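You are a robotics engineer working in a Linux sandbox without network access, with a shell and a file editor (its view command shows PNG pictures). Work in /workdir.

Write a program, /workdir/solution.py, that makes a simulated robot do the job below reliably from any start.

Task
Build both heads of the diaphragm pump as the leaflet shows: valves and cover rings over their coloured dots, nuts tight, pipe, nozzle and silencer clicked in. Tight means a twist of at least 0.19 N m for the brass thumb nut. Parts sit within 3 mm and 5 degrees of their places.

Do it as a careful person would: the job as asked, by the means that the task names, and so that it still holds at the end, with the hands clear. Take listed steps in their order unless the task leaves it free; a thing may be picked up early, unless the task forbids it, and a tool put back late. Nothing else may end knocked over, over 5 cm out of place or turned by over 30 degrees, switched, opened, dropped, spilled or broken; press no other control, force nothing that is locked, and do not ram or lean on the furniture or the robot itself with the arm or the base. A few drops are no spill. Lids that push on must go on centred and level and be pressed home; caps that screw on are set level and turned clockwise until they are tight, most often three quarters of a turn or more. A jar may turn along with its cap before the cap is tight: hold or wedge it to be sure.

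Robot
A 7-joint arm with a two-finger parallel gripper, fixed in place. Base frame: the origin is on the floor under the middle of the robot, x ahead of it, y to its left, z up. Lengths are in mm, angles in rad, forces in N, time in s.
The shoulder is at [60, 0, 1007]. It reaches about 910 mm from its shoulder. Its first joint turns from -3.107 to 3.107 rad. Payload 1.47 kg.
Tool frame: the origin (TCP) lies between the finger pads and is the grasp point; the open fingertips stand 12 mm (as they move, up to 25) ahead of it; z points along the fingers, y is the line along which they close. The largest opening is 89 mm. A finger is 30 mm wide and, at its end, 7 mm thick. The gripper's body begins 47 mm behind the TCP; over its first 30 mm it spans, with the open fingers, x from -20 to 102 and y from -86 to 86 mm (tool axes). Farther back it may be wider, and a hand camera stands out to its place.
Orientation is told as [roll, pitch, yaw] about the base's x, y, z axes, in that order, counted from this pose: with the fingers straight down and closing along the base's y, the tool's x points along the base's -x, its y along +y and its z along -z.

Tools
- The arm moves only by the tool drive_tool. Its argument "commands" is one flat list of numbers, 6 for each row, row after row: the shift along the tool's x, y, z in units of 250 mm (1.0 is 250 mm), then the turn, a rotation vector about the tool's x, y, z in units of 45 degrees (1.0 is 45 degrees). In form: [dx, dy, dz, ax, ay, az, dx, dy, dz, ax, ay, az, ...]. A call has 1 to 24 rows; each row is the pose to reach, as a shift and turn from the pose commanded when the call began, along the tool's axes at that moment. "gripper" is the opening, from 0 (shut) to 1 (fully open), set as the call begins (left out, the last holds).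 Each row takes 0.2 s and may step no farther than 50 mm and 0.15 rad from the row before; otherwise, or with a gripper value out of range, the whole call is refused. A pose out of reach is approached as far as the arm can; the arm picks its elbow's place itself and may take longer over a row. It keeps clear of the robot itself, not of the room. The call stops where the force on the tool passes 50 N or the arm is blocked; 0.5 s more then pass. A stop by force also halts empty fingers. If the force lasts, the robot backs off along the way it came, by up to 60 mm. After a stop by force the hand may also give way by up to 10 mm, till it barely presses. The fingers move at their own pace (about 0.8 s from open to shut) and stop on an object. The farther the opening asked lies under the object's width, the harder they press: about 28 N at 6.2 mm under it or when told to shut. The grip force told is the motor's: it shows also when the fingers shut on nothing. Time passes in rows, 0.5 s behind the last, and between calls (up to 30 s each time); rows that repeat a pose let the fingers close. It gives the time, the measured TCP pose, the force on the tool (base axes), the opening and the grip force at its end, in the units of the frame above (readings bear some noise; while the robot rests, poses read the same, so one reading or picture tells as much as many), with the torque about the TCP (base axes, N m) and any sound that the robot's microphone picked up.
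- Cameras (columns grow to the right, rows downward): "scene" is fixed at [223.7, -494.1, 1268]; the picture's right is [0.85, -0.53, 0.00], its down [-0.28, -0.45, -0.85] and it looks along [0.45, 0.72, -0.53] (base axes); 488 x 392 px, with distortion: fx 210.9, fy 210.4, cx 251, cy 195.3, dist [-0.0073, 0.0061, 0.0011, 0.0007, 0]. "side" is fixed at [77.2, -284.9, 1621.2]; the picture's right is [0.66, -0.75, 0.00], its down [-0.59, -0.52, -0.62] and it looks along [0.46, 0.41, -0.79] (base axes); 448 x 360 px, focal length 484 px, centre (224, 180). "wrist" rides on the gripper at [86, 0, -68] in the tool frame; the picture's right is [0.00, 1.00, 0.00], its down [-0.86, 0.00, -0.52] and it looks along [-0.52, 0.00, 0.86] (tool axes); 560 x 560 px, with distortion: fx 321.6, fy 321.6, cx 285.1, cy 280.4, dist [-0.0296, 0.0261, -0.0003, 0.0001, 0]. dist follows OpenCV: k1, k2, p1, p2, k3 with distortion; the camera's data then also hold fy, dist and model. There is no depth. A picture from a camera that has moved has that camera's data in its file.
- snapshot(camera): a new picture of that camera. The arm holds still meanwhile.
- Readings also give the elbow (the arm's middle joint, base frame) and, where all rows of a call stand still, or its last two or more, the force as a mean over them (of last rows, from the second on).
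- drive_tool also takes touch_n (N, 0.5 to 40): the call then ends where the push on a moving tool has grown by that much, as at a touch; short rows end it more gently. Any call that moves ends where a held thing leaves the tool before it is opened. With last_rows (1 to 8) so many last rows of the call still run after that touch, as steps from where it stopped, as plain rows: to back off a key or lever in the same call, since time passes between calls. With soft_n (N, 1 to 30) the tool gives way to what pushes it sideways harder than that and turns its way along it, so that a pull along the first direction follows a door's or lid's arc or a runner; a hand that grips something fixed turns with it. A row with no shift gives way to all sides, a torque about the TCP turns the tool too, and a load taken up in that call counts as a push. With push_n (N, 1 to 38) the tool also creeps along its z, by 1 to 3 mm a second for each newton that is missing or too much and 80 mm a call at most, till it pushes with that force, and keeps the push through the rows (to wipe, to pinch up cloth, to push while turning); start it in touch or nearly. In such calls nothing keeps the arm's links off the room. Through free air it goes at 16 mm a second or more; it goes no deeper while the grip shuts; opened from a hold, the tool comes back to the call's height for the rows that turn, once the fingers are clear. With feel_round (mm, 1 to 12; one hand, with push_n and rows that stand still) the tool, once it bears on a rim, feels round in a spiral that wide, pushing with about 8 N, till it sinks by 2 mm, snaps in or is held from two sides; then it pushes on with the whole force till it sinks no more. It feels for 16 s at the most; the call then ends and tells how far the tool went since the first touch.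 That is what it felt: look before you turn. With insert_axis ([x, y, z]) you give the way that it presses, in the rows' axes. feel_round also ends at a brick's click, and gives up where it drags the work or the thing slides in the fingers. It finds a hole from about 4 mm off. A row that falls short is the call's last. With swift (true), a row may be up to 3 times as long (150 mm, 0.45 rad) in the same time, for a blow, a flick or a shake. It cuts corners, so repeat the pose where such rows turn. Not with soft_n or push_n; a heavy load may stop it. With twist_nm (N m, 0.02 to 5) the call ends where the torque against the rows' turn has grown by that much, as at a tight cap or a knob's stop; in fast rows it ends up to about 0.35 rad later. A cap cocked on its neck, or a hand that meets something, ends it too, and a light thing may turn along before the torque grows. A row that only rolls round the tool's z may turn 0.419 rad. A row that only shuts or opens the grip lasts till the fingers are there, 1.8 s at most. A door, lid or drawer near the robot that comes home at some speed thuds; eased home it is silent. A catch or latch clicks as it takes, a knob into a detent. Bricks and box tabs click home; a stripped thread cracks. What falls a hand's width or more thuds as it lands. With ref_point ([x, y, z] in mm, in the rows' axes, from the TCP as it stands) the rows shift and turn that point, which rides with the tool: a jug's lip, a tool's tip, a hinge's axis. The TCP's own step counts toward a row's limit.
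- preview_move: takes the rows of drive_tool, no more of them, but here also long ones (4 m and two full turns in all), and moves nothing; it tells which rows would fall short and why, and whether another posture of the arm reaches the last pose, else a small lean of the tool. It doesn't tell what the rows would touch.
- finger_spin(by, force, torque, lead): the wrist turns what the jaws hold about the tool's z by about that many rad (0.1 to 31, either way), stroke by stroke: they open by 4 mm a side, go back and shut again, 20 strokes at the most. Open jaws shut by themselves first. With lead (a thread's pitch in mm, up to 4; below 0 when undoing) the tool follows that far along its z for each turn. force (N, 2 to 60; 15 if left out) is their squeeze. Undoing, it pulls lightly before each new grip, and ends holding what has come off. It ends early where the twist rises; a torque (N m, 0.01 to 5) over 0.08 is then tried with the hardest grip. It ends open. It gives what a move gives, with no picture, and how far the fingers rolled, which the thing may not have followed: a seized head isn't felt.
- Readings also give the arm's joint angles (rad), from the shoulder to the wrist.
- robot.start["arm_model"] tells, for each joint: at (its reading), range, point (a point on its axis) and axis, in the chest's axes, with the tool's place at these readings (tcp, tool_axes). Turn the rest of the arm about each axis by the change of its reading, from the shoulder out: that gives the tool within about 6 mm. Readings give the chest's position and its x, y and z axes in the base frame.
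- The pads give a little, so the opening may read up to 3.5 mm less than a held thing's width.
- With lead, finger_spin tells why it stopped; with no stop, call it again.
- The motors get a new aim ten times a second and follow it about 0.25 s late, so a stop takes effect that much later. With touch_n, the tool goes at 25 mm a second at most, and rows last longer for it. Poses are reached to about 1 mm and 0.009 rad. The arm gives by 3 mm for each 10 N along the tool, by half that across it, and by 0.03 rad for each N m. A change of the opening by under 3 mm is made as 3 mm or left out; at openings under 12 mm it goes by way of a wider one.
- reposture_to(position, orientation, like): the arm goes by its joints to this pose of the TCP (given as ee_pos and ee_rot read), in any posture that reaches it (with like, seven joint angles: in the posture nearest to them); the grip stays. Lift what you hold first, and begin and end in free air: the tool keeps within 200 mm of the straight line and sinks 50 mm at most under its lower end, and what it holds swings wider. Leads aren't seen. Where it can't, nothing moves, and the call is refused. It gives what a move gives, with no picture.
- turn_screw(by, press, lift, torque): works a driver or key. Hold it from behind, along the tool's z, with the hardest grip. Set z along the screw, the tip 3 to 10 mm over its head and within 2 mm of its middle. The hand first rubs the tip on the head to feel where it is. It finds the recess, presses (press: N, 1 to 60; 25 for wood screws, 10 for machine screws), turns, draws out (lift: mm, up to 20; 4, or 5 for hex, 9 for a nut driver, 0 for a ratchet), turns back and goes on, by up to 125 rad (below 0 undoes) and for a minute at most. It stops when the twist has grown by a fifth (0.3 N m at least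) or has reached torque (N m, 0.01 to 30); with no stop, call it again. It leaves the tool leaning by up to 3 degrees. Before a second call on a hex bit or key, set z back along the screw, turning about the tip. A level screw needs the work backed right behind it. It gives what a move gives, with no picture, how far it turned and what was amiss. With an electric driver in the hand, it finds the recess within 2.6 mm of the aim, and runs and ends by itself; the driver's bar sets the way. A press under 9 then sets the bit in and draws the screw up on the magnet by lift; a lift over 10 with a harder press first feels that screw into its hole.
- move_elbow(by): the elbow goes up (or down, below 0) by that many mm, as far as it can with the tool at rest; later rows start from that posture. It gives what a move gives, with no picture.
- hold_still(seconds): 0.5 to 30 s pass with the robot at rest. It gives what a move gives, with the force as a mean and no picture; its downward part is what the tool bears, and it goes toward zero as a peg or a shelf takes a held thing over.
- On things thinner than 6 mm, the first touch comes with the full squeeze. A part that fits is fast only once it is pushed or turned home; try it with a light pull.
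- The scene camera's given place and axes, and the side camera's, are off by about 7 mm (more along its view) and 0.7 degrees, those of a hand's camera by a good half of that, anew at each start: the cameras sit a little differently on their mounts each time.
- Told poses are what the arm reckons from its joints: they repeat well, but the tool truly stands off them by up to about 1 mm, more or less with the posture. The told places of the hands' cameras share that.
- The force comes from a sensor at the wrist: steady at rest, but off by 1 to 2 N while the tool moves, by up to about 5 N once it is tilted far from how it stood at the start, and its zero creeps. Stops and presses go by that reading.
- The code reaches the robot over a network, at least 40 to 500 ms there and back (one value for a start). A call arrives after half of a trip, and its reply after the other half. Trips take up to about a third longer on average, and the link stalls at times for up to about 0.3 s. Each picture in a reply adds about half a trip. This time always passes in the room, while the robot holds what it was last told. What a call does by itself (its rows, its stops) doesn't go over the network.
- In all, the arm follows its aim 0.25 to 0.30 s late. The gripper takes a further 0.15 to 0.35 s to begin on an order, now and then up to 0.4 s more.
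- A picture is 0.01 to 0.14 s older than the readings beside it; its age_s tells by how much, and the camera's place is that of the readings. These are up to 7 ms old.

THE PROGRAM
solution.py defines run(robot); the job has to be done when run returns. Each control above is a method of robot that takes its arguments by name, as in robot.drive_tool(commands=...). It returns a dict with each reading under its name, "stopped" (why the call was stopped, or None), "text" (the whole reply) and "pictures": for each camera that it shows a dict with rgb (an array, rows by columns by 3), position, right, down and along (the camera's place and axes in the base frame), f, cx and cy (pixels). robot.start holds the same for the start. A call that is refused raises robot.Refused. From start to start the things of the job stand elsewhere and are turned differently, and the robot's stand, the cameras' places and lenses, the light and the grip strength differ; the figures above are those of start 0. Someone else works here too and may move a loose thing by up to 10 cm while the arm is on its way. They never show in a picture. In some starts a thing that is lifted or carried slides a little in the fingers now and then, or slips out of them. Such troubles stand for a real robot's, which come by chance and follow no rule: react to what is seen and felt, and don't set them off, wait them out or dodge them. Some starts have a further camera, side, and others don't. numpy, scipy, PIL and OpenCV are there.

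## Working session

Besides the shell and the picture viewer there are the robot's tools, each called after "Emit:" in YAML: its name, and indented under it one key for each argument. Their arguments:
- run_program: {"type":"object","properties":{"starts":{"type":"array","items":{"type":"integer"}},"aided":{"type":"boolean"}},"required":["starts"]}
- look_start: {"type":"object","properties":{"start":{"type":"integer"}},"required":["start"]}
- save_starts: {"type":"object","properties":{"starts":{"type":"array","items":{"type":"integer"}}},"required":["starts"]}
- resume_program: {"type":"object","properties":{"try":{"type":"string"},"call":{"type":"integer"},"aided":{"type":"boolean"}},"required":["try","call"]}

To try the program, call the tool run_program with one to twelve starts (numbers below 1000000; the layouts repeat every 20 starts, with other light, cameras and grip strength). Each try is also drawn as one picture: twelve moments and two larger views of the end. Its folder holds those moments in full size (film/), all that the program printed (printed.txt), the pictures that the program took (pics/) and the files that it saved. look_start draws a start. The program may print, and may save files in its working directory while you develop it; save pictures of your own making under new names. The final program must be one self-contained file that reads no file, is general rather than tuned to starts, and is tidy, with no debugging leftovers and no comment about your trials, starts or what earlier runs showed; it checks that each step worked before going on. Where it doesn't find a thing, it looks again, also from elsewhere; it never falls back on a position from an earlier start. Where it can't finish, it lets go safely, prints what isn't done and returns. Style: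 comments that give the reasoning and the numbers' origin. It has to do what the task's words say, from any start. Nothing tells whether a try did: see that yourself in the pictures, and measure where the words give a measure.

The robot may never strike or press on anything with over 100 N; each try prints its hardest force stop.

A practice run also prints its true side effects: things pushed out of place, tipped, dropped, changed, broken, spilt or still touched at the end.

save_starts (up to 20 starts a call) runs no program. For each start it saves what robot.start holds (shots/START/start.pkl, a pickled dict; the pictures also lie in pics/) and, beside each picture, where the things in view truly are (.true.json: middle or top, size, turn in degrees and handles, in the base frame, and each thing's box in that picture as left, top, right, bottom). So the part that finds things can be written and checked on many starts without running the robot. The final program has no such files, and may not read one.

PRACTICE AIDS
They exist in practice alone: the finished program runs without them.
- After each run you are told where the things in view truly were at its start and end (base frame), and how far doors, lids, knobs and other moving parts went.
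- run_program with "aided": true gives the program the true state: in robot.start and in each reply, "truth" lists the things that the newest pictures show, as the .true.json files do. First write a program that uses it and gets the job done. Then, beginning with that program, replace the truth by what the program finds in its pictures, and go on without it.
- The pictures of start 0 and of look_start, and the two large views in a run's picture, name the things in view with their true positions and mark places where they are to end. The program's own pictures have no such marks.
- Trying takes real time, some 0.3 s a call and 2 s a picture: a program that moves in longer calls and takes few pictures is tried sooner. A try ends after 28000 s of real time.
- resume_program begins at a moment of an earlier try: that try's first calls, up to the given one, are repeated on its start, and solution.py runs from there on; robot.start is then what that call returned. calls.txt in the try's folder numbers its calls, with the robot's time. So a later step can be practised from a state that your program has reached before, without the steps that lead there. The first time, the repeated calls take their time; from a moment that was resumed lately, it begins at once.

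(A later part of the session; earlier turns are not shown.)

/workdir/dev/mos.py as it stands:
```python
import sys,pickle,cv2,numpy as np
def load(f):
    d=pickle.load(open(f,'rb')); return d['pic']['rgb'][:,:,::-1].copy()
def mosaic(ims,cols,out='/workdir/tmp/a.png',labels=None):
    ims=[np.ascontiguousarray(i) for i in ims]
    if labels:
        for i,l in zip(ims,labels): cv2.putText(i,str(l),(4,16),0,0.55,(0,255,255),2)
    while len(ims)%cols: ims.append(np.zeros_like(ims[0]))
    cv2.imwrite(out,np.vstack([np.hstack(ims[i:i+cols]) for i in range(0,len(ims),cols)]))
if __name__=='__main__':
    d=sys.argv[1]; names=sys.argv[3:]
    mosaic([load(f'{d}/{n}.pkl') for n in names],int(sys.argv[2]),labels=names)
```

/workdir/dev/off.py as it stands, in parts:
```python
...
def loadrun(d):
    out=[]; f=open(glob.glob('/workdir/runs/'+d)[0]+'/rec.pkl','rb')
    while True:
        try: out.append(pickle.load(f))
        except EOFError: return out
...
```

```bash
cd /workdir && python3 dev/sum.py '028_start218' | cut -c1-260 | tail -70
```

```text
== 028_start218

[52] ASIDE silver cover s0.1
   [63] TROUBLE the silver cover is no longer where it was seen
[132] diaphragm  s0.9 z+0.1 h(0.0,-0.1,0.0°,0.7) e(0.5,0.2,9.5) l8.5 FELT(-0.7,-0.3,-0.8) =0.1/0.9
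[174] diaphragm  s1.0 z+0.3 h(-0.0,2.9,0.0°,0.7) e(0.1,0.5,8.2) l0.1 =-0.1/0.9
[215] valve block  s1.0 z-0.0
   [231] TROUBLE the part slipped out of the fingers
[298] valve block  s1.0 z+0.2 h(-0.0,0.1,-0.1°,0.8) e(-0.3,-0.2,57.0) l-0.0 =0.4/0.9
[334] valve block  s1.0 z-0.1 h(0.0,-0.0,-0.0°,0.8) e(0.1,0.0,57.8) l0.1 =0.1/0.9
[369] red valve  s0.9 z+0.2 h(0.0,-0.0,0.0°,0.9) e(-0.2,-0.1,8.1) l7.2 FELT(-1.1,-0.1,0.3) =0.8/0.8
[403] green valve  s0.8 z+1.1 h(-0.0,-0.0,0.0°,0.9) e(0.0,0.1,5.3) l0.5 =0.6/0.8
[438] green valve  s0.8 z+0.1 h(0.0,0.0,0.0°,0.9) e(0.0,0.1,7.3) FELT(-0.7,-0.4,-0.5) =0.5/0.8
[478] red valve  s0.9 z+0.1 h(0.0,-0.0,0.0°,0.9) e(0.2,0.2,8.0) l7.5 FELT(-1.8,-0.4,0.7) =0.7/0.8
[519] blue cover  s0.8 z+0.4 h(0.1,-0.0,0.1°,0.8) e(0.1,-0.0,36.0) FELT(-0.9,-0.4,-1.8) =-0.0/1.0
```

```bash
cd /workdir && for s in 212 207 209; do echo == $s; grep -n -B14 -A3 "TROUBLE a move" runs/028_start$s/log.txt | cut -c1-330; done; echo == 206; grep -n -B8 -A4 "passed its limit" runs/028_start206/log.txt | cut -c1-330
```

```text
== 212
1074-[927]    swing [597.24 183.33 848.98] [-0.12  0.58  0.08] 12.1 [-0.02  0.01  0.03 -0.01 -0.01  0.01  0.01] 2148.6 
1075-[928]    drive 4 {} [597.34 182.23 924.28] [-0.02 -0.52  0.38] [ 0.2  0.2 -1.1] 12.1 [ 0.03  1.7  -0.96] 
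1076-[929]    swing [600.04 168.33 924.08] [-0.17 -0.13  0.18] 12.1 [-0.02  0.    0.03 -0.   -0.01 -0.    0.01] 2151.0 
1077-[930]    drive 2 {} [600.44 168.43 938.48] [ 0.23 -0.03 -0.42] [-0.1  0.3 -1.2] 12.1 [ 0.03  1.68 -0.99] 
1078-[931]    swing [614.34  96.53 939.08] [-0.08 -0.48  0.18] 12.1 [ 0.01 -0.   -0.01  0.   -0.   -0.    0.  ] 2153.3 
1079-[932]    swing [629.04  25.43 938.78] [ 0.41 -0.12 -0.12] 12.1 [ 0.03  0.   -0.04 -0.    0.01  0.   -0.01] 2154.4 
1080-[933]    drive 2 {'touch_n': 6.0} [628.34  25.53 918.78] [-0.29 -0.02 -0.22] [-0.1  0.2 -1. ] 12.1 [-0.03  1.7  -1.33] 
1081-[935]     offset [ 0.07 -1.4   0.88  1.13  0.3  -0.06]
1082-[935]   tipped? [-0.05  0.18  0.25 -0.11 -5.47  0.63] 0.574 0.522
1083-[935] in hand [-0.05  0.18 -2.19] [-0.05 -0.    0.48] 0.522 158
1084-[935] pump [-0.13  0.16 -0.01  0.    0.   -0.26] 0.821 784
1085-[935] guide [ 0.65 -0.22 -0.    0.    0.    0.05] 1.0 28
1086-[935] guide [ 0.23 -0.07 -0.    0.    0.   -0.03] 0.936 235
1087-[936]    drive 6 {'touch_n': 4.5} [629.14  25.43 903.38] [ 0.62 -0.5   3.58] [-0.6  0.2  0.2] 12.1 [-0.03  1.71 -1.33] stopped in row 6: TOUCH
1088:[936] TROUBLE a move was stopped: stopped in row 6: the force on the tool changed by as much as was asked; the commanded pose now lies on the row's line, as far along as the tool got
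1089-[939]    drive 2 {} [629.14  25.73 918.38] [0.  0.3 0. ] [-0.1  0.1 -1.2] 12.1 [-0.03  1.69 -1.33] 
1090-[940]    drive 2 {} [629.44  24.93 932.98] [ 0.3 -0.5 -0.4] [ 0.   0.1 -1.2] 12.1 [-0.03  1.67 -1.33] 
1091-[941]    swing [544.04 -37.28 933.98] [-0.32 -0.04  0.6 ] 12.1 [ 0.06 -0.   -0.05  0.01  0.   -0.01 -0.  ] 2167.8 
== 207
501-[417] pressed False -0.1 [-3.1 -0.5 15.4]
502-[418]    drive 2 {} [556.04 131.34 848.65] [ 1.77 -1.04  1.05] [3.1 1.2 7.5] 14.0 [-0.02  2.05 -1.12] 
503-[419]    drive 2 {} [555.34 131.04 848.65] [ 0.83 -1.48 -1.05] [2.5 0.9 4.8] 14.0 [-0.02  2.05 -1.12] 
504-[420]    drive 2 {} [555.04 130.94 848.65] [ 0.36 -1.67 -2.43] [1.8 0.6 3.7] 14.0 [-0.02  2.05 -1.12] 
505-[421]    drive 2 {} [554.34 130.64 848.65] [-0.4  -2.03 -3.51] [2.  0.6 2.3] 14.0 [-0.02  2.05 -1.12] 
506-[421] RETRY 10.255
507-[422]    drive 2 {} [554.34 129.44 848.65] [ 0.   -1.2  -2.24] [0.7 1.6 4.2] 14.0 [-0.02  2.06 -1.13] 
508-[423]    drive 3 {'touch_n': 8} [552.24 125.94 863.15] [-1.36 -1.8  -4.9 ] [ 1.1  0.2 -0.4] 14.0 [-0.02  2.05 -1.13] 
509-[425]     offset [ 0.93  2.79 -0.45  0.86 -1.62  0.15]
510-[425]   tipped? [-0.02  0.01 -0.72 -0.    1.    0.  ] 0.837 0.842
511-[425] in hand [-0.02  0.02 -0.61] [-0.01  0.02  0.  ] 0.842 146
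512-[425] pump [-0.48  0.07  0.66 -0.   -0.    0.29] 0.626 810
513-[425] guide [-0.07 -0.22  0.    0.    0.   -0.  ] 0.922 102
514-[426]    drive 6 {'touch_n': 4.5} [552.34 126.34 848.55] [-0.92 -1.88 -2.51] [1.  0.  0.2] 14.0 [-0.02  2.06 -1.13] stopped in row 6: TOUCH
515:[426] TROUBLE a move was stopped: stopped in row 6: the force on the tool changed by as much as was asked; the commanded pose now lies on the row's line, as far along as the tool got
516-[429]    drive 3 {} [551.84 125.94 893.75] [-0.5 -0.4  0.2] [ 1.1  0.1 -0.5] 14.0 [-0.02  2.01 -1.13] 
517-[430]    drive 2 {} [552.44 126.04 908.55] [ 0.1 -0.3 -0.2] [ 1.2  0.1 -0.5] 14.0 [-0.02  1.99 -1.13] 
518-[431]    swing [505.89 183.5  908.94] [-0.39  0.24  0.19] 14.0 [-0.01 -0.01  0.01  0.01  0.   -0.   -0.  ] 683.7 
== 209
956-[800]    swing [402.14 382.05 921.99] [-0.45 -0.26  0.1 ] 33.6 [-0.   -0.    0.    0.01 -0.   -0.    0.  ] 1787.3 
957-[801]    drive 6 {'touch_n': 6.0} [403.04 381.85 829.89] [ 0.45 -0.46 -0.08] [-1.2 -0.6  0.5] 33.6 [0.01 2.05 0.  ] 
958-[803]     offset [-0.22  0.98  1.14 -0.61 -0.03 -0.91]
959-[803] seen silencer [ 0.02 -0.35 -0.   -0.   -0.   -0.  ] 0.895 107 grip [1.57 0.   0.  ] 34
960-[804]    drive 5 {'touch_n': 4.5} [403.14 382.05 812.79] [ 0.32 -0.54 -0.18] [-0.6 -0.8  0.5] 33.6 [0.01 2.06 0.01] 
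961-[805]    drive 9 {'touch_n': 4.5} [403.34 381.95 782.59] [ 0.52 -0.64  0.12] [-0.6 -0.8  0.9] 33.6 [0.01 2.07 0.01] 
962-[807]     offset [-0.03  1.12  1.1  -0.28 -0.25 -1.29]
963-[808]    drive 1 {'gripper': 0.0} [403.34 381.95 782.69] [ 0.52 -0.64  0.22] [-1.  -0.7  0.7] 22.0 [0.01 2.07 0.01] 
964-[808] gripped [ 0.03  0.35 -0.49 -0.   -0.    0.  ] 0.846 22.0 [-1.  -0.7  0.7]
965-[810]     offset [-0.03  1.12  1.11 -0.41 -0.33 -1.31]
966-[810] closed [ 0.08  1.04 -0.   -0.   -0.    0.  ] 0.75
967-[811]    drive 6 {} [402.84 381.65 800.79] [ 0.02 -0.94 -0.28] [-0.8 -0.8  0.2] 22.0 [0.02 2.07 0.01] 
968-[812]    drive 2 {} [403.54 382.25 817.19] [ 0.72 -0.34  0.29] [-1.1 -0.4  0.7] 22.0 [0.02 2.06 0.01] 
969-[813]    swing [438.45 292.15 817.7 ] [ 0.19 -1.23  0.65] 22.4 [-0.02 -0.    0.01  0.01 -0.01 -0.01  0.  ] 1806.1 stopped: the force on the tool passed its limit at 50 N (the readings are from after the stop)
970:[813] TROUBLE a move was stopped: the force on the tool passed its limit at 50 N (the readings are from after the stop); the commanded pose is now the measured one
971-[816]    swing [359.35 245.05 818.  ] [ 0.03 -1.24  0.1 ] 22.8 [-0.03 -0.    0.02  0.   -0.   -0.   -0.  ] 1811.3 
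972-[817]    swing [280.95 200.85 818.5 ] [0.76 0.41 0.4 ] 22.8 [-0.01  0.    0.01 -0.    0.01 -0.   -0.01] 1813.3 
973-[818]    drive 3 {'touch_n': 6.0} [280.35 200.25 794.1 ] [ 0.16 -0.19  0.2 ] [-0.5 -0.5  1. ] 22.8 [ 0.01  2.85 -0.11] 
== 206
1128-[940]    drive 2 {} [ 534.21 -127.08  877.97] [ 0.37 -0.45  3.9 ] [-0.9  0.5  6.1] 11.9 [-0.15  2.08 -0.26] 
1129-[941]    drive 2 {} [ 534.21 -127.08  877.97] [ 0.56 -0.54  5.2 ] [-2.4  0.8  9.6] 11.9 [-0.15  2.08 -0.26] 
1130-[942]    drive 2 {} [ 534.21 -127.08  877.97] [ 0.98 -0.67  6.5 ] [-3.2  1.1 11.2] 11.9 [-0.15  2.08 -0.26] 
1131-[943]    drive 2 {} [ 534.11 -126.98  877.77] [ 1.42 -0.75  7.6 ] [-2.3  0.8 11.9] 11.9 [-0.15  2.08 -0.26] 
1132-[944]    drive 2 {} [ 534.11 -126.98  877.57] [ 1.82 -0.89  8.7 ] [-3.   0.8 13.5] 11.9 [-0.15  2.08 -0.26] 
1133-[945]    drive 2 {} [ 534.01 -126.98  877.17] [ 2.24 -1.02  9.6 ] [-2.5  0.4 15.1] 11.9 [-0.15  2.09 -0.26] 
1134-[946]    drive 2 {} [ 534.01 -126.98  877.07] [ 2.67 -1.1  10.8 ] [-3.   0.5 16.7] 11.9 [-0.15  2.09 -0.26] 
1135-[947]    drive 2 {} [ 533.91 -126.88  876.67] [ 3.08 -1.09 11.7 ] [-2.2  0.1 18. ] 11.9 [-0.15  2.09 -0.26] 
1136:[948]    drive 2 {} [ 533.61 -126.88  872.97] [ 3.17 -1.12  9.3 ] [ 0.9 -0.2 -0.3] 11.9 [-0.15  2.1  -0.26] heard: snap | stopped in row 2: the force on the tool passed its limit at 50 N (the readings are from after the stop)
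1137-[948] pressed True -5.0 [ 0.5 -0.1  0.6]
1138-[949]    drive 1 {'gripper': 0.20224719101123595} [ 533.51 -126.88  872.87] [-0.1  0.  -0.1] [ 0.3  0.2 -0.7] 17.6 [-0.15  2.1  -0.26] 
1139-[950]    drive 7 {} [ 533.71 -126.98  928.27] [ 0.1  -0.1   0.26] [ 0.3  0.3 -0.9] 17.6 [-0.16  2.02 -0.25] 
1140-[952]     offset [ 0.62  0.36  0.59 -0.31 -0.24  1.02]
```

```bash
cd /workdir && grep -n -E "ASIDE|aside plan|PUSH|EXAMINED|TROUBLE|map |leaflet|PART" runs/028_start218/log.txt | cut -c1-250 | head -120
```

```text
42:[52]    leaflet [(array([739., 461.]), 1.68), (array([733., 467.]), 1.61), (array([745., 456.]), 1.68), (array([706., 492.]), 1.44), (array([775., 428.]), 1.41), (array([641., 554.]), 1.12), (array([620., 573.]), 1.06), (array([654., 542.]), 1.13)
63:[52] map [('blue c', [796.0, 38.0]), ('silver', [819.0, 255.0]), ('valve ', [665.0, 84.0]), ('valve ', [505.0, 223.0]), ('thumb ', [646.0, 486.0]), ('thumb ', [409.0, 347.0]), ('thumb ', [386.0, 570.0]), ('thumb ', [294.0, 487.0]), ('green ', [432
64:[52]    aside plan 0 5.85 1.067 56 [array([-122.,   34.,   -0.]), array([-90.,  34.,   0.])]
65:[52] ASIDE silver cover [818.72 255.38] [360. 420.] [0. 0.]
77:[63] TROUBLE the silver cover is no longer where it was seen
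100:[93]    leaflet [(array([740., 462.]), 1.58), (array([740., 462.]), 1.58), (array([762., 441.]), 1.47), (array([707., 493.]), 1.38), (array([779., 425.]), 1.44), (array([644., 551.]), 1.11), (array([624., 570.]), 1.01), (array([652., 544.]), 1.13
117:[93] map [('blue c', [796.0, 38.0]), ('valve ', [665.0, 84.0]), ('valve ', [505.0, 223.0]), ('thumb ', [646.0, 486.0]), ('thumb ', [409.0, 347.0]), ('thumb ', [386.0, 570.0]), ('thumb ', [294.0, 487.0]), ('green ', [432.0, 287.0]), ('green ', [27
155:[132] EXAMINED silver cover [779.45 292.99 720.21] [778.19 292.42 734.21] 0.0 0.851 1605 5 True
156:[132] PART diaphragm [-55.    0.   66.2] 2.424 237.6
207:[174] PART diaphragm [55.   0.  66.2] 2.191 343.4
256:[215] PART valve block [-55.    0.   66.2] 1.703 404.6
272:[231] TROUBLE the part slipped out of the fingers
295:[262]    leaflet [(array([738., 462.]), 1.46), (array([717., 482.]), 1.29), (array([744., 457.]), 1.38), (array([701., 497.]), 1.23), (array([779., 423.]), 1.3), (array([637., 557.]), 0.93), (array([615., 578.]), 0.88), (array([644., 551.]), 0.97
310:[262] map [('blue c', [796.0, 38.0]), ('valve ', [665.0, 84.0]), ('thumb ', [646.0, 486.0]), ('thumb ', [409.0, 347.0]), ('thumb ', [386.0, 570.0]), ('thumb ', [294.0, 487.0]), ('green ', [432.0, 287.0]), ('green ', [279.0, 440.0]), ('red va', [5
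345:[298] EXAMINED valve block [504.8  232.51 720.21] [504.19 232.57 732.21] 0.0 0.972 1423 5 True
346:[298] PART valve block [-55.    0.   66.2] 2.427 544.3
390:[334] PART valve block [55.   0.  66.2] 0.993 614.8
433:[369] PART red valve [-41.    0.   80.7] 4.252 668.4
476:[403] PART green valve [41.   0.  80.7] 1.281 719.7
519:[438] PART green valve [-69.    0.   80.7] 2.977 773.3
567:[478] PART red valve [69.   0.  80.7] 2.947 831.6
617:[519] PART blue cover [-55.    0.   90.2] 2.717 898.0
669:[563] PUSH silver cover [776.49 211.48 747.93] [776.49 221.48 747.93] [150.     0.   -18.91]
716:[613] EXAMINED silver cover [778.51 302.43 720.21] [778.01 292.43 734.21] 0.0 0.818 1530 5 True
717:[613] PUSH silver cover [776.31 211.49 747.93] [776.31 221.49 747.93] [150.     0.   -18.91]
763:[662] EXAMINED silver cover [778.11 302.13 720.21] [778.1  292.41 734.21] 0.0 0.835 1536 5 True
764:[662] PUSH silver cover [776.4  211.46 747.93] [776.4  221.46 747.93] [150.     0.   -18.91]
810:[711] EXAMINED silver cover [777.91 302.24 720.21] [778.08 292.49 734.21] 0.0 0.855 1533 5 True
811:[711] PUSH silver cover [776.38 211.55 747.93] [776.38 221.55 747.93] [150.     0.   -18.91]
857:[760] EXAMINED silver cover [778.22 302.64 720.21] [778.06 292.42 734.21] 0.0 0.86 1537 5 True
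858:[760] PUSH silver cover [776.37 211.47 747.93] [776.37 221.47 747.93] [150.     0.   -18.91]
904:[809] EXAMINED silver cover [777.62 302.34 720.21] [778.26 292.29 734.21] 0.0 0.855 1537 5 True
905:[809] PUSH silver cover [776.56 211.34 747.93] [776.56 221.34 747.93] [150.     0.   -18.91]
951:[858] EXAMINED silver cover [778.62 301.83 720.21] [778.14 292.46 734.21] 0.0 0.842 1528 5 True
952:[858] PUSH silver cover [776.44 211.52 747.93] [776.44 221.52 747.93] [150.     0.   -18.91]
998:[907] EXAMINED silver cover [777.82 302.33 720.21] [778.03 292.49 734.21] 0.0 0.847 1522 5 True
999:[907] PUSH silver cover [776.33 211.55 747.93] [776.33 221.55 747.93] [150.     0.   -18.91]
1045:[956] EXAMINED silver cover [777.12 302.33 720.21] [778.11 292.39 734.21] 0.0 0.838 1528 5 True
1046:[956] PUSH silver cover [776.42 211.45 747.93] [776.42 221.45 747.93] [150.     0.   -18.91]
1092:[1005] EXAMINED silver cover [777.93 302.13 720.21] [778.04 292.39 734.21] 0.0 0.842 1520 5 True
1093:[1005] PUSH silver cover [776.35 211.45 747.93] [776.35 221.45 747.93] [150.     0.   -18.91]
1139:[1054] EXAMINED silver cover [777.93 302.23 720.21] [778.09 292.47 734.21] 0.0 0.863 1526 5 True
1140:[1054] PUSH silver cover [776.39 211.53 747.93] [776.39 221.53 747.93] [150.     0.   -18.91]
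1186:[1103] EXAMINED silver cover [777.63 301.92 720.21] [778.02 292.44 734.21] 0.0 0.864 1531 5 True
1187:[1103] PUSH silver cover [776.32 211.49 747.93] [776.32 221.49 747.93] [150.     0.   -18.91]
1233:[1152] EXAMINED silver cover [777.43 302.92 720.21] [778.17 292.48 734.21] 0.0 0.832 1523 5 True
1234:[1152] PUSH silver cover [776.47 211.54 747.93] [776.47 221.54 747.93] [150.     0.   -18.91]
1280:[1201] EXAMINED silver cover [777.93 302.02 720.21] [777.91 292.33 734.21] 0.0 0.812 1519 5 True
1281:[1201] PUSH silver cover [776.22 211.39 747.93] [776.22 221.39 747.93] [150.     0.   -18.91]
1327:[1250] EXAMINED silver cover [776.93 302.22 720.21] [778.06 292.49 734.21] 0.0 0.776 1520 5 True
1328:[1250] PUSH silver cover [776.36 211.55 747.93] [776.36 221.55 747.93] [150.     0.   -18.91]
1374:[1299] EXAMINED silver cover [777.73 302.72 720.21] [777.97 292.44 734.21] 0.0 0.843 1520 5 True
1375:[1299] PUSH silver cover [776.27 211.49 747.93] [776.27 221.49 747.93] [150.     0.   -18.91]
1421:[1348] EXAMINED silver cover [778.33 301.72 720.21] [778.19 292.47 734.21] 0.0 0.852 1534 5 True
1422:[1348] PUSH silver cover [776.49 211.53 747.93] [776.49 221.53 747.93] [150.     0.   -18.91]
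1468:[1397] EXAMINED silver cover [777.33 302.52 720.21] [778.11 292.46 734.21] 0.0 0.842 1515 5 True
1469:[1397] PUSH silver cover [776.41 211.52 747.93] [776.41 221.52 747.93] [150.     0.   -18.91]
1515:[1446] EXAMINED silver cover [777.73 302.53 720.21] [778.09 292.37 734.21] 0.0 0.848 1526 5 True
1516:[1446] PUSH silver cover [776.39 211.43 747.93] [776.39 221.43 747.93] [150.     0.   -18.91]
1562:[1495] EXAMINED silver cover [777.63 302.73 720.21] [778.   292.35 734.21] 0.0 0.847 1523 5 True
1563:[1495] PUSH silver cover [776.3  211.41 747.93] [776.3  221.41 747.93] [150.     0.   -18.91]
1609:[1544] EXAMINED silver cover [777.93 302.12 720.21] [778.   292.41 734.21] 0.0 0.843 1524 5 True
```

View /workdir/runs/028_start218/film.png

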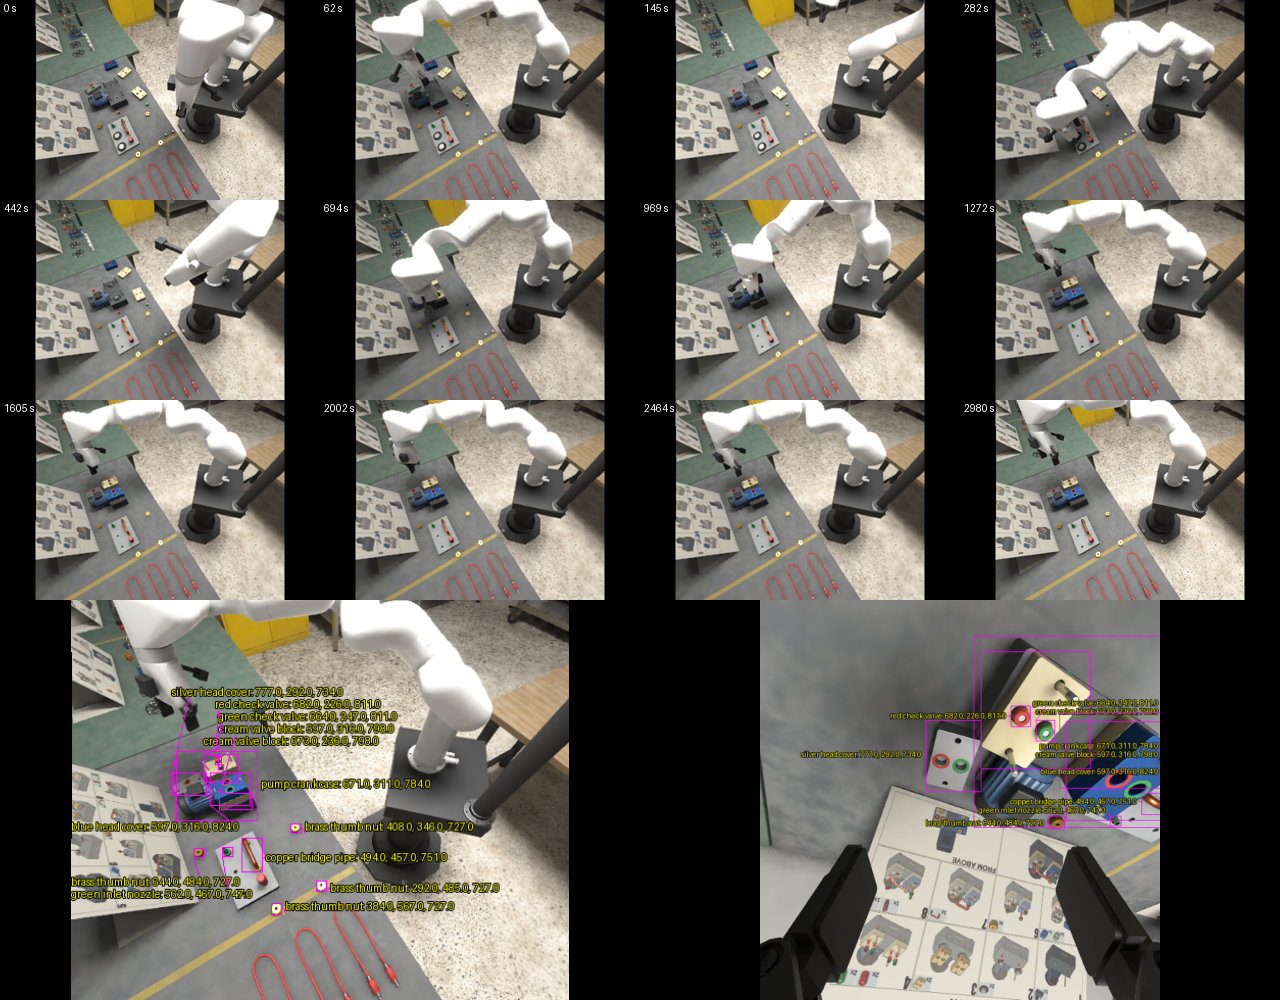

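```bash
cd /workdir && cat dev/v.py; sed -n 935,1010p runs/028_start209/log.txt | cut -c1-250; ls runs/028_start209/*.jpg; python3 - <<'EOF'
import sys; sys.path.insert(0,'/workdir/dev')
from off import *
rec=loadrun('028_start209')
print(rec[813][1]); print(rec[813][2]['text'])
EOF
```

```text
import sys; sys.path.insert(0,'/workdir/dev')
from off import *
# usage: v.py out cols size run:call:x,y,w ...
ims=[];recs={}
cols,size=int(sys.argv[1]),int(sys.argv[2])
for a in sys.argv[3:]:
    p=a.split(':'); r=p[0]
    if r not in recs: recs[r]=loadrun(r)
    rec=recs[r]; i=int(p[1])
    while rec[i][0]!='snapshot': i-=1
    im=picof(rec,i)['rgb'][:,:,::-1]
    if len(p)>2: x,y,w=map(int,p[2].split(',')); im=im[y:y+w,x:x+w]
    im=cv2.resize(im,(size,size),interpolation=cv2.INTER_CUBIC); cv2.putText(im,f'{r[-3:]}:{i}',(3,14),0,0.5,(0,255,255),1); ims.append(im)
while len(ims)%cols: ims.append(ims[0]*0)
cv2.imwrite('/workdir/tmp/a.png',np.vstack([np.hstack(ims[i:i+cols]) for i in range(0,len(ims),cols)]))
[783]    drive 2 {} [498.65  -2.96 877.59] [ 4.48 -0.75 13.5 ] [-4.  -0.7 19.9] 12.0 [-0.07  2.31 -1.56] 
[784]    drive 2 {} [498.75  -3.06 873.59] [ 5.05 -0.86 10.8 ] [-1.  -1.1 15.6] 12.0 [-0.07  2.31 -1.56] heard: snap
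[784] pressed True -7.4 [-0.1 -0.3 15.1]
[785]    drive 2 {} [498.75  -3.06 873.59] [ 5.06 -0.82  6.72] [ 2.6 -0.9  8.7] 12.0 [-0.07  2.31 -1.56] 
[786]    drive 2 {} [498.65  -3.06 873.59] [ 4.49 -0.81  4.51] [ 5.3 -1.1  2.6] 12.0 [-0.07  2.32 -1.56] 
[787]    drive 2 {} [498.75  -3.06 873.59] [ 3.75 -0.77  3.94] [ 3.  -1.1  3.5] 12.0 [-0.07  2.31 -1.56] 
[788]    drive 2 {} [498.75  -3.06 873.59] [ 3.23 -0.73  3.13] [ 4.2 -0.8  1.8] 12.0 [-0.07  2.31 -1.56] 
[789]    drive 2 {} [498.85  -3.06 873.59] [ 2.64 -0.73  2.78] [ 2.  -0.9  2.8] 12.0 [-0.07  2.31 -1.56] 
[790]    drive 2 {} [498.85  -3.06 873.59] [ 2.25 -0.72  2.16] [ 2.7 -1.1  0.8] 12.0 [-0.07  2.31 -1.56] 
[791]    drive 2 {} [498.95  -3.06 873.59] [ 1.86 -0.68  2.08] [ 1.5 -0.9  2. ] 12.0 [-0.07  2.31 -1.56] 
[792]    drive 1 {'gripper': 0.20224719101123595} [497.75  -2.86 872.89] [ 0.66 -0.48  1.38] [-2.  -0.6  2.6] 17.6 [-0.07  2.3  -1.56] 
[793]    drive 7 {} [497.75  -2.96 928.09] [ 0.66 -0.58  1.54] [-1.2 -0.7  0.3] 17.6 [-0.07  2.23 -1.55] 
[795]     offset [-0.11  1.45  0.96 -0.55 -0.26 -0.38]
[795] pump [ 0.18  0.01  0.12  0.   -0.    0.06] 0.697 960
[795] guide [ 0.05 -0.14 -0.    0.   -0.   -0.12] 0.944 108
[795] SEATED nozzle [ 0.13 -0.08] -0.244 0.848 92
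[795] PART silencer [ 69.    0.  118.2] 1.585 1778.1
[796]    drive 1 {'gripper': 0.38202247191011235} [497.85  -2.96 927.99] [ 0.76 -0.58  1.44] [-1.2 -1.   0.4] 33.6 [-0.07  2.23 -1.55] 
[797]    swing [473.64  93.65 925.49] [ 0.18 -0.14  0.1 ] 33.6 [-0.06  0.    0.06 -0.    0.01  0.   -0.01] 1783.2 
[798]    swing [450.34 189.75 924.39] [ 0.5  -0.22  0.17] 33.6 [-0.2   0.    0.19 -0.    0.01  0.   -0.01] 1784.5 
[799]    swing [426.14 286.45 923.29] [-0.08  0.31  0.23] 33.6 [-0.3   0.    0.3  -0.   -0.01  0.01  0.01] 1785.8 
[800]    swing [402.14 382.05 921.99] [-0.45 -0.26  0.1 ] 33.6 [-0.   -0.    0.    0.01 -0.   -0.    0.  ] 1787.3 
[801]    drive 6 {'touch_n': 6.0} [403.04 381.85 829.89] [ 0.45 -0.46 -0.08] [-1.2 -0.6  0.5] 33.6 [0.01 2.05 0.  ] 
[803]     offset [-0.22  0.98  1.14 -0.61 -0.03 -0.91]
[803] seen silencer [ 0.02 -0.35 -0.   -0.   -0.   -0.  ] 0.895 107 grip [1.57 0.   0.  ] 34
[804]    drive 5 {'touch_n': 4.5} [403.14 382.05 812.79] [ 0.32 -0.54 -0.18] [-0.6 -0.8  0.5] 33.6 [0.01 2.06 0.01] 
[805]    drive 9 {'touch_n': 4.5} [403.34 381.95 782.59] [ 0.52 -0.64  0.12] [-0.6 -0.8  0.9] 33.6 [0.01 2.07 0.01] 
[807]     offset [-0.03  1.12  1.1  -0.28 -0.25 -1.29]
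[808]    drive 1 {'gripper': 0.0} [403.34 381.95 782.69] [ 0.52 -0.64  0.22] [-1.  -0.7  0.7] 22.0 [0.01 2.07 0.01] 
[808] gripped [ 0.03  0.35 -0.49 -0.   -0.    0.  ] 0.846 22.0 [-1.  -0.7  0.7]
[810]     offset [-0.03  1.12  1.11 -0.41 -0.33 -1.31]
[810] closed [ 0.08  1.04 -0.   -0.   -0.    0.  ] 0.75
[811]    drive 6 {} [402.84 381.65 800.79] [ 0.02 -0.94 -0.28] [-0.8 -0.8  0.2] 22.0 [0.02 2.07 0.01] 
[812]    drive 2 {} [403.54 382.25 817.19] [ 0.72 -0.34  0.29] [-1.1 -0.4  0.7] 22.0 [0.02 2.06 0.01] 
[813]    swing [438.45 292.15 817.7 ] [ 0.19 -1.23  0.65] 22.4 [-0.02 -0.    0.01  0.01 -0.01 -0.01  0.  ] 1806.1 stopped: the force on the tool passed its limit at 50 N (the readings are from after the stop)
[813] TROUBLE a move was stopped: the force on the tool passed its limit at 50 N (the readings are from after the stop); the commanded pose is now the measured one
[816]    swing [359.35 245.05 818.  ] [ 0.03 -1.24  0.1 ] 22.8 [-0.03 -0.    0.02  0.   -0.   -0.   -0.  ] 1811.3 
[817]    swing [280.95 200.85 818.5 ] [0.76 0.41 0.4 ] 22.8 [-0.01  0.    0.01 -0.    0.01 -0.   -0.01] 1813.3 
[818]    drive 3 {'touch_n': 6.0} [280.35 200.25 794.1 ] [ 0.16 -0.19  0.2 ] [-0.5 -0.5  1. ] 22.8 [ 0.01  2.85 -0.11] 
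[820]     offset [-0.25  1.08  1.23  1.05  0.5  -0.42]
[820]   tipped? [-0.    0.02 -1.45  0.01  2.64 -0.  ] 0.088 0.078
[820] in hand [-0.   -0.   -1.58] [0. 0. 0.] 0.078 155
[821]    drive 19 {'touch_n': 4.5} [280.95 200.85 776.  ] [0.76 0.41 0.1 ] [-0.9 -0.3  0.6] 22.8 [ 0.01  2.86 -0.1 ] 
[821] put down [ 0.68  0.35 -2.9 ] [-0.9 -0.3  0.6]
[822]    drive 1 {'gripper': 0.3146067415730337} [280.85 200.85 776.  ] [0.66 0.41 0.1 ] [-0.7 -0.4  0.9] 28.0 [ 0.01  2.86 -0.1 ] 
[823]    drive 7 {} [280.65 200.65 830.6 ] [0.46 0.21 0.17] [-0.9 -0.9  0.3] 28.0 [ 0.02  2.83 -0.11] 
[824]    drive 5 {} [280.25 200.75 922.4 ] [0.06 0.31 0.24] [-1.2 -0.6  0.5] 28.0 [ 0.02  2.68 -0.11] 
[825]    swing [ 281.25  200.65 1005.2 ] [1.03 0.06 0.06] 28.0 [-0.01  0.    0.    0.    0.   -0.   -0.01] 1826.8 
[826]    swing [ 280.45  201.45 1088.1 ] [ 0.2   0.7  -0.01] 28.0 [-0.01 -0.    0.01  0.    0.   -0.   -0.01] 1828.1 
[827]    drive 1 {'gripper': 0.0} [ 280.45  201.45 1088.1 ] [ 0.2   0.7  -0.01] [-0.9 -0.7  0.4] 0.0 [ 0.01  2.24 -0.11] 
[828]    swing [ 138.05  338.15 1088.5 ] [0.08 0.2  0.39] 0.0 [-0.08 -0.01  0.06  0.01  0.02 -0.02 -0.02] 1832.3 
[830]     offset [-0.36  0.89  0.98  0.4   0.25 -0.1 ]
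[831]    swing [ 260.14  163.04 1087.8 ] [ 0.34  0.63 -0.31] 0.0 [-0.07 -0.01  0.04  0.01  0.02 -0.03 -0.04] 1835.7 
[833]     offset [-0.01  0.86  1.19 -0.79  0.88  0.04]
[834]    swing [ 312.34  -49.36 1088.4 ] [-0.32  0.25  0.29] 0.0 [-0.  0.  0.  0. -0. -0. -0.] 1842.1 
[836]     offset [-0.15  0.91  0.92  0.85  0.45  1.59]
[837]    swing [ 329.04 -218.26 1088.1 ] [-0.45  0.05 -0.01] 0.0 [ 0.04  0.   -0.03  0.   -0.01 -0.01  0.01] 1844.5 
[839]     offset [-0.27  0.85  0.79 -0.37  0.45 -0.65]
[840]    swing [ 558.84 -171.76 1087.4 ] [ 0.26 -0.08 -0.71] 0.0 [ 0.  0. -0.  0.  0. -0. -0.] 1849.4 
[842]     offset [-0.53  0.82  0.97 -0.64  0.31 -0.76]
[843]    swing [ 584.54   53.44 1087.6 ] [ 0.11 -1.68 -0.51] 0.0 [ 0.    0.   -0.01  0.   -0.   -0.   -0.  ] 1852.8 
[845]     offset [-0.62  1.02  1.04  0.   -0.12 -1.02]
[846]    swing [ 512.04  270.94 1088.4 ] [ 0.04 -0.65  0.29] 0.0 [-0.02 -0.    0.02  0.    0.    0.   -0.  ] 1855.3 
[848]     offset [-0.13  1.05  0.71 -0.99 -0.02 -0.09]
[849]    swing [ 356.04  436.54 1087.59] [ 1.17 -0.63 -0.51] 0.0 [ 0.01 -0.   -0.02  0.01 -0.   -0.01 -0.  ] 1858.7 
[851]     offset [-0.11  0.93  1.38  0.12 -0.23 -0.79]
[851]    case? [500.12  66.1 ] 89.194 0.853 [ 1.79 -2.1  -0.12]
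[851]    leaflet [(array([597., 147.]), 1.36), (array([595., 177.]), 1.04), (array([597., 147.]), 1.36), (array([593., 204.]), 1.03), (array([600., 106.]), 1.03), (array([588., 286.]), 0.94), (array([585., 321.]), 0.85), (array([588., 272.]), 0.93), 
[851] map [] 1859.8 153.827
[851]    likely silencer [(0.59, [423.0, 258.0, 738.0]), (0.3, [281.0, 200.0, 718.0]), (0.21, [498.0, 117.0, 846.0]), (-0.09, [501.0, 39.0, 877.0]), (-0.12, [129.0, 381.0, 721.0])]
[852]    drive 1 {'gripper': 1.0} [ 354.84  436.64 1087.59] [-0.03 -0.53 -0.51] [-0.7 -1.1  0.9] 88.8 [-0.01  2.15  0.  ] 
[853]    swing [ 354.94  436.64 1000.8 ] [ 0.07 -0.53 -0.97] 88.4 [-0.   -0.    0.    0.01 -0.   -0.01 -0.  ] 1893.6 
[854]    swing [355.04 437.64 915.3 ] [ 0.17  0.47 -0.13] 88.8 [-0.01 -0.    0.01  0.01 -0.01 -0.01  0.01] 1894.7 
[855]    swing [363.84 380.74 915.9 ] [0.37 0.08 0.47] 88.8 [-0.04 -0.01  0.04  0.01 -0.   -0.01  0.  ] 1896.4 
[856]    swing [371.94 324.24 915.2 ] [-0.13  0.09 -0.23] 88.4 [-0.03  0.    0.03 -0.    0.    0.   -0.  ] 1898.1 
[857]    swing [380.84 267.04 915.9 ] [ 0.18 -0.59  0.47] 88.8 [ 0.03 -0.   -0.04  0.   -0.   -0.   -0.01] 1899.7 
runs/028_start209/o0814_trouble.jpg
runs/028_start209/o0820_askew.jpg
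runs/028_start209/o0891_examined0.jpg
runs/028_start209/o0891_examined1.jpg
runs/028_start209/o0968_examined0.jpg
runs/028_start209/o0968_examined1.jpg
{'position': [438.409741890033, 292.32857789030214, 816.0519949432438], 'orientation': [0.0008878206705715819, 0.00026651496531693297, -2.041988023064775], 'like': [0.6599547354676207, 0.25283021657480537, 0.0, 2.195331741188949, -0.0013086190319403573, 0.6930717107800892, -0.43856100322912356]}
clock: 1806.1
ee_pos: [438.6, 291.1, 816.7]
ee_rot: [0.004, 0.002, -2.04]
contact_force: [-1.3, -0.8, 0.7]
ft_torque: [0.1, -0.22, -0.01]
finger_gap: 22.4
grasp_force: 0.0
joint angles: [0.642, 0.25, 0.014, 2.203, -0.01, 0.688, -0.436]
elbow: [158.0, 73.9, 1278.1]
chest position: [-0.1, -0.0, 1006.8]
chest axes: [[1.0, 0.0, 0.0], [0.0, 1.0, 0.0], [0.0, 0.0, 1.0]]
stops so far: 1, the hardest at 50 N
stopped: the force on the tool passed its limit at 50 N (the readings are from after the stop); the commanded pose is now the measured one
```

```bash
cd /workdir && python3 dev/v.py 3 420 028_start209:803 028_start209:810 028_start209:814 028_start209:820 028_start209:848 028_start209:880 && grep -n -E "EXAMINED|ASIDE|PART sil" runs/028_start209/log.txt | cut -c1-200
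```

```text
159:[131] ASIDE valve block [242.6  110.47] [320. 460.] [0. 0.]
465:[386] PART silver cover [55.   0.  90.2] 2.58 576.5
951:[795] PART silencer [ 69.    0.  118.2] 1.585 1778.1
1041:[891] EXAMINED silencer [423.   258.   737.51] [425.12 256.03 748.79] 90.0 0.789 1019 5 True
1043:[891] ASIDE silencer [423.39 270.88] [280. 460.] [90.  0.]
1119:[968] EXAMINED silencer [279.94 460.05 720.51] [279.66 460.4  748.06] 0.0 0.812 810 5 True
1120:[968] PART silencer [ 69.    0.  118.2] 1.585 2086.1
```

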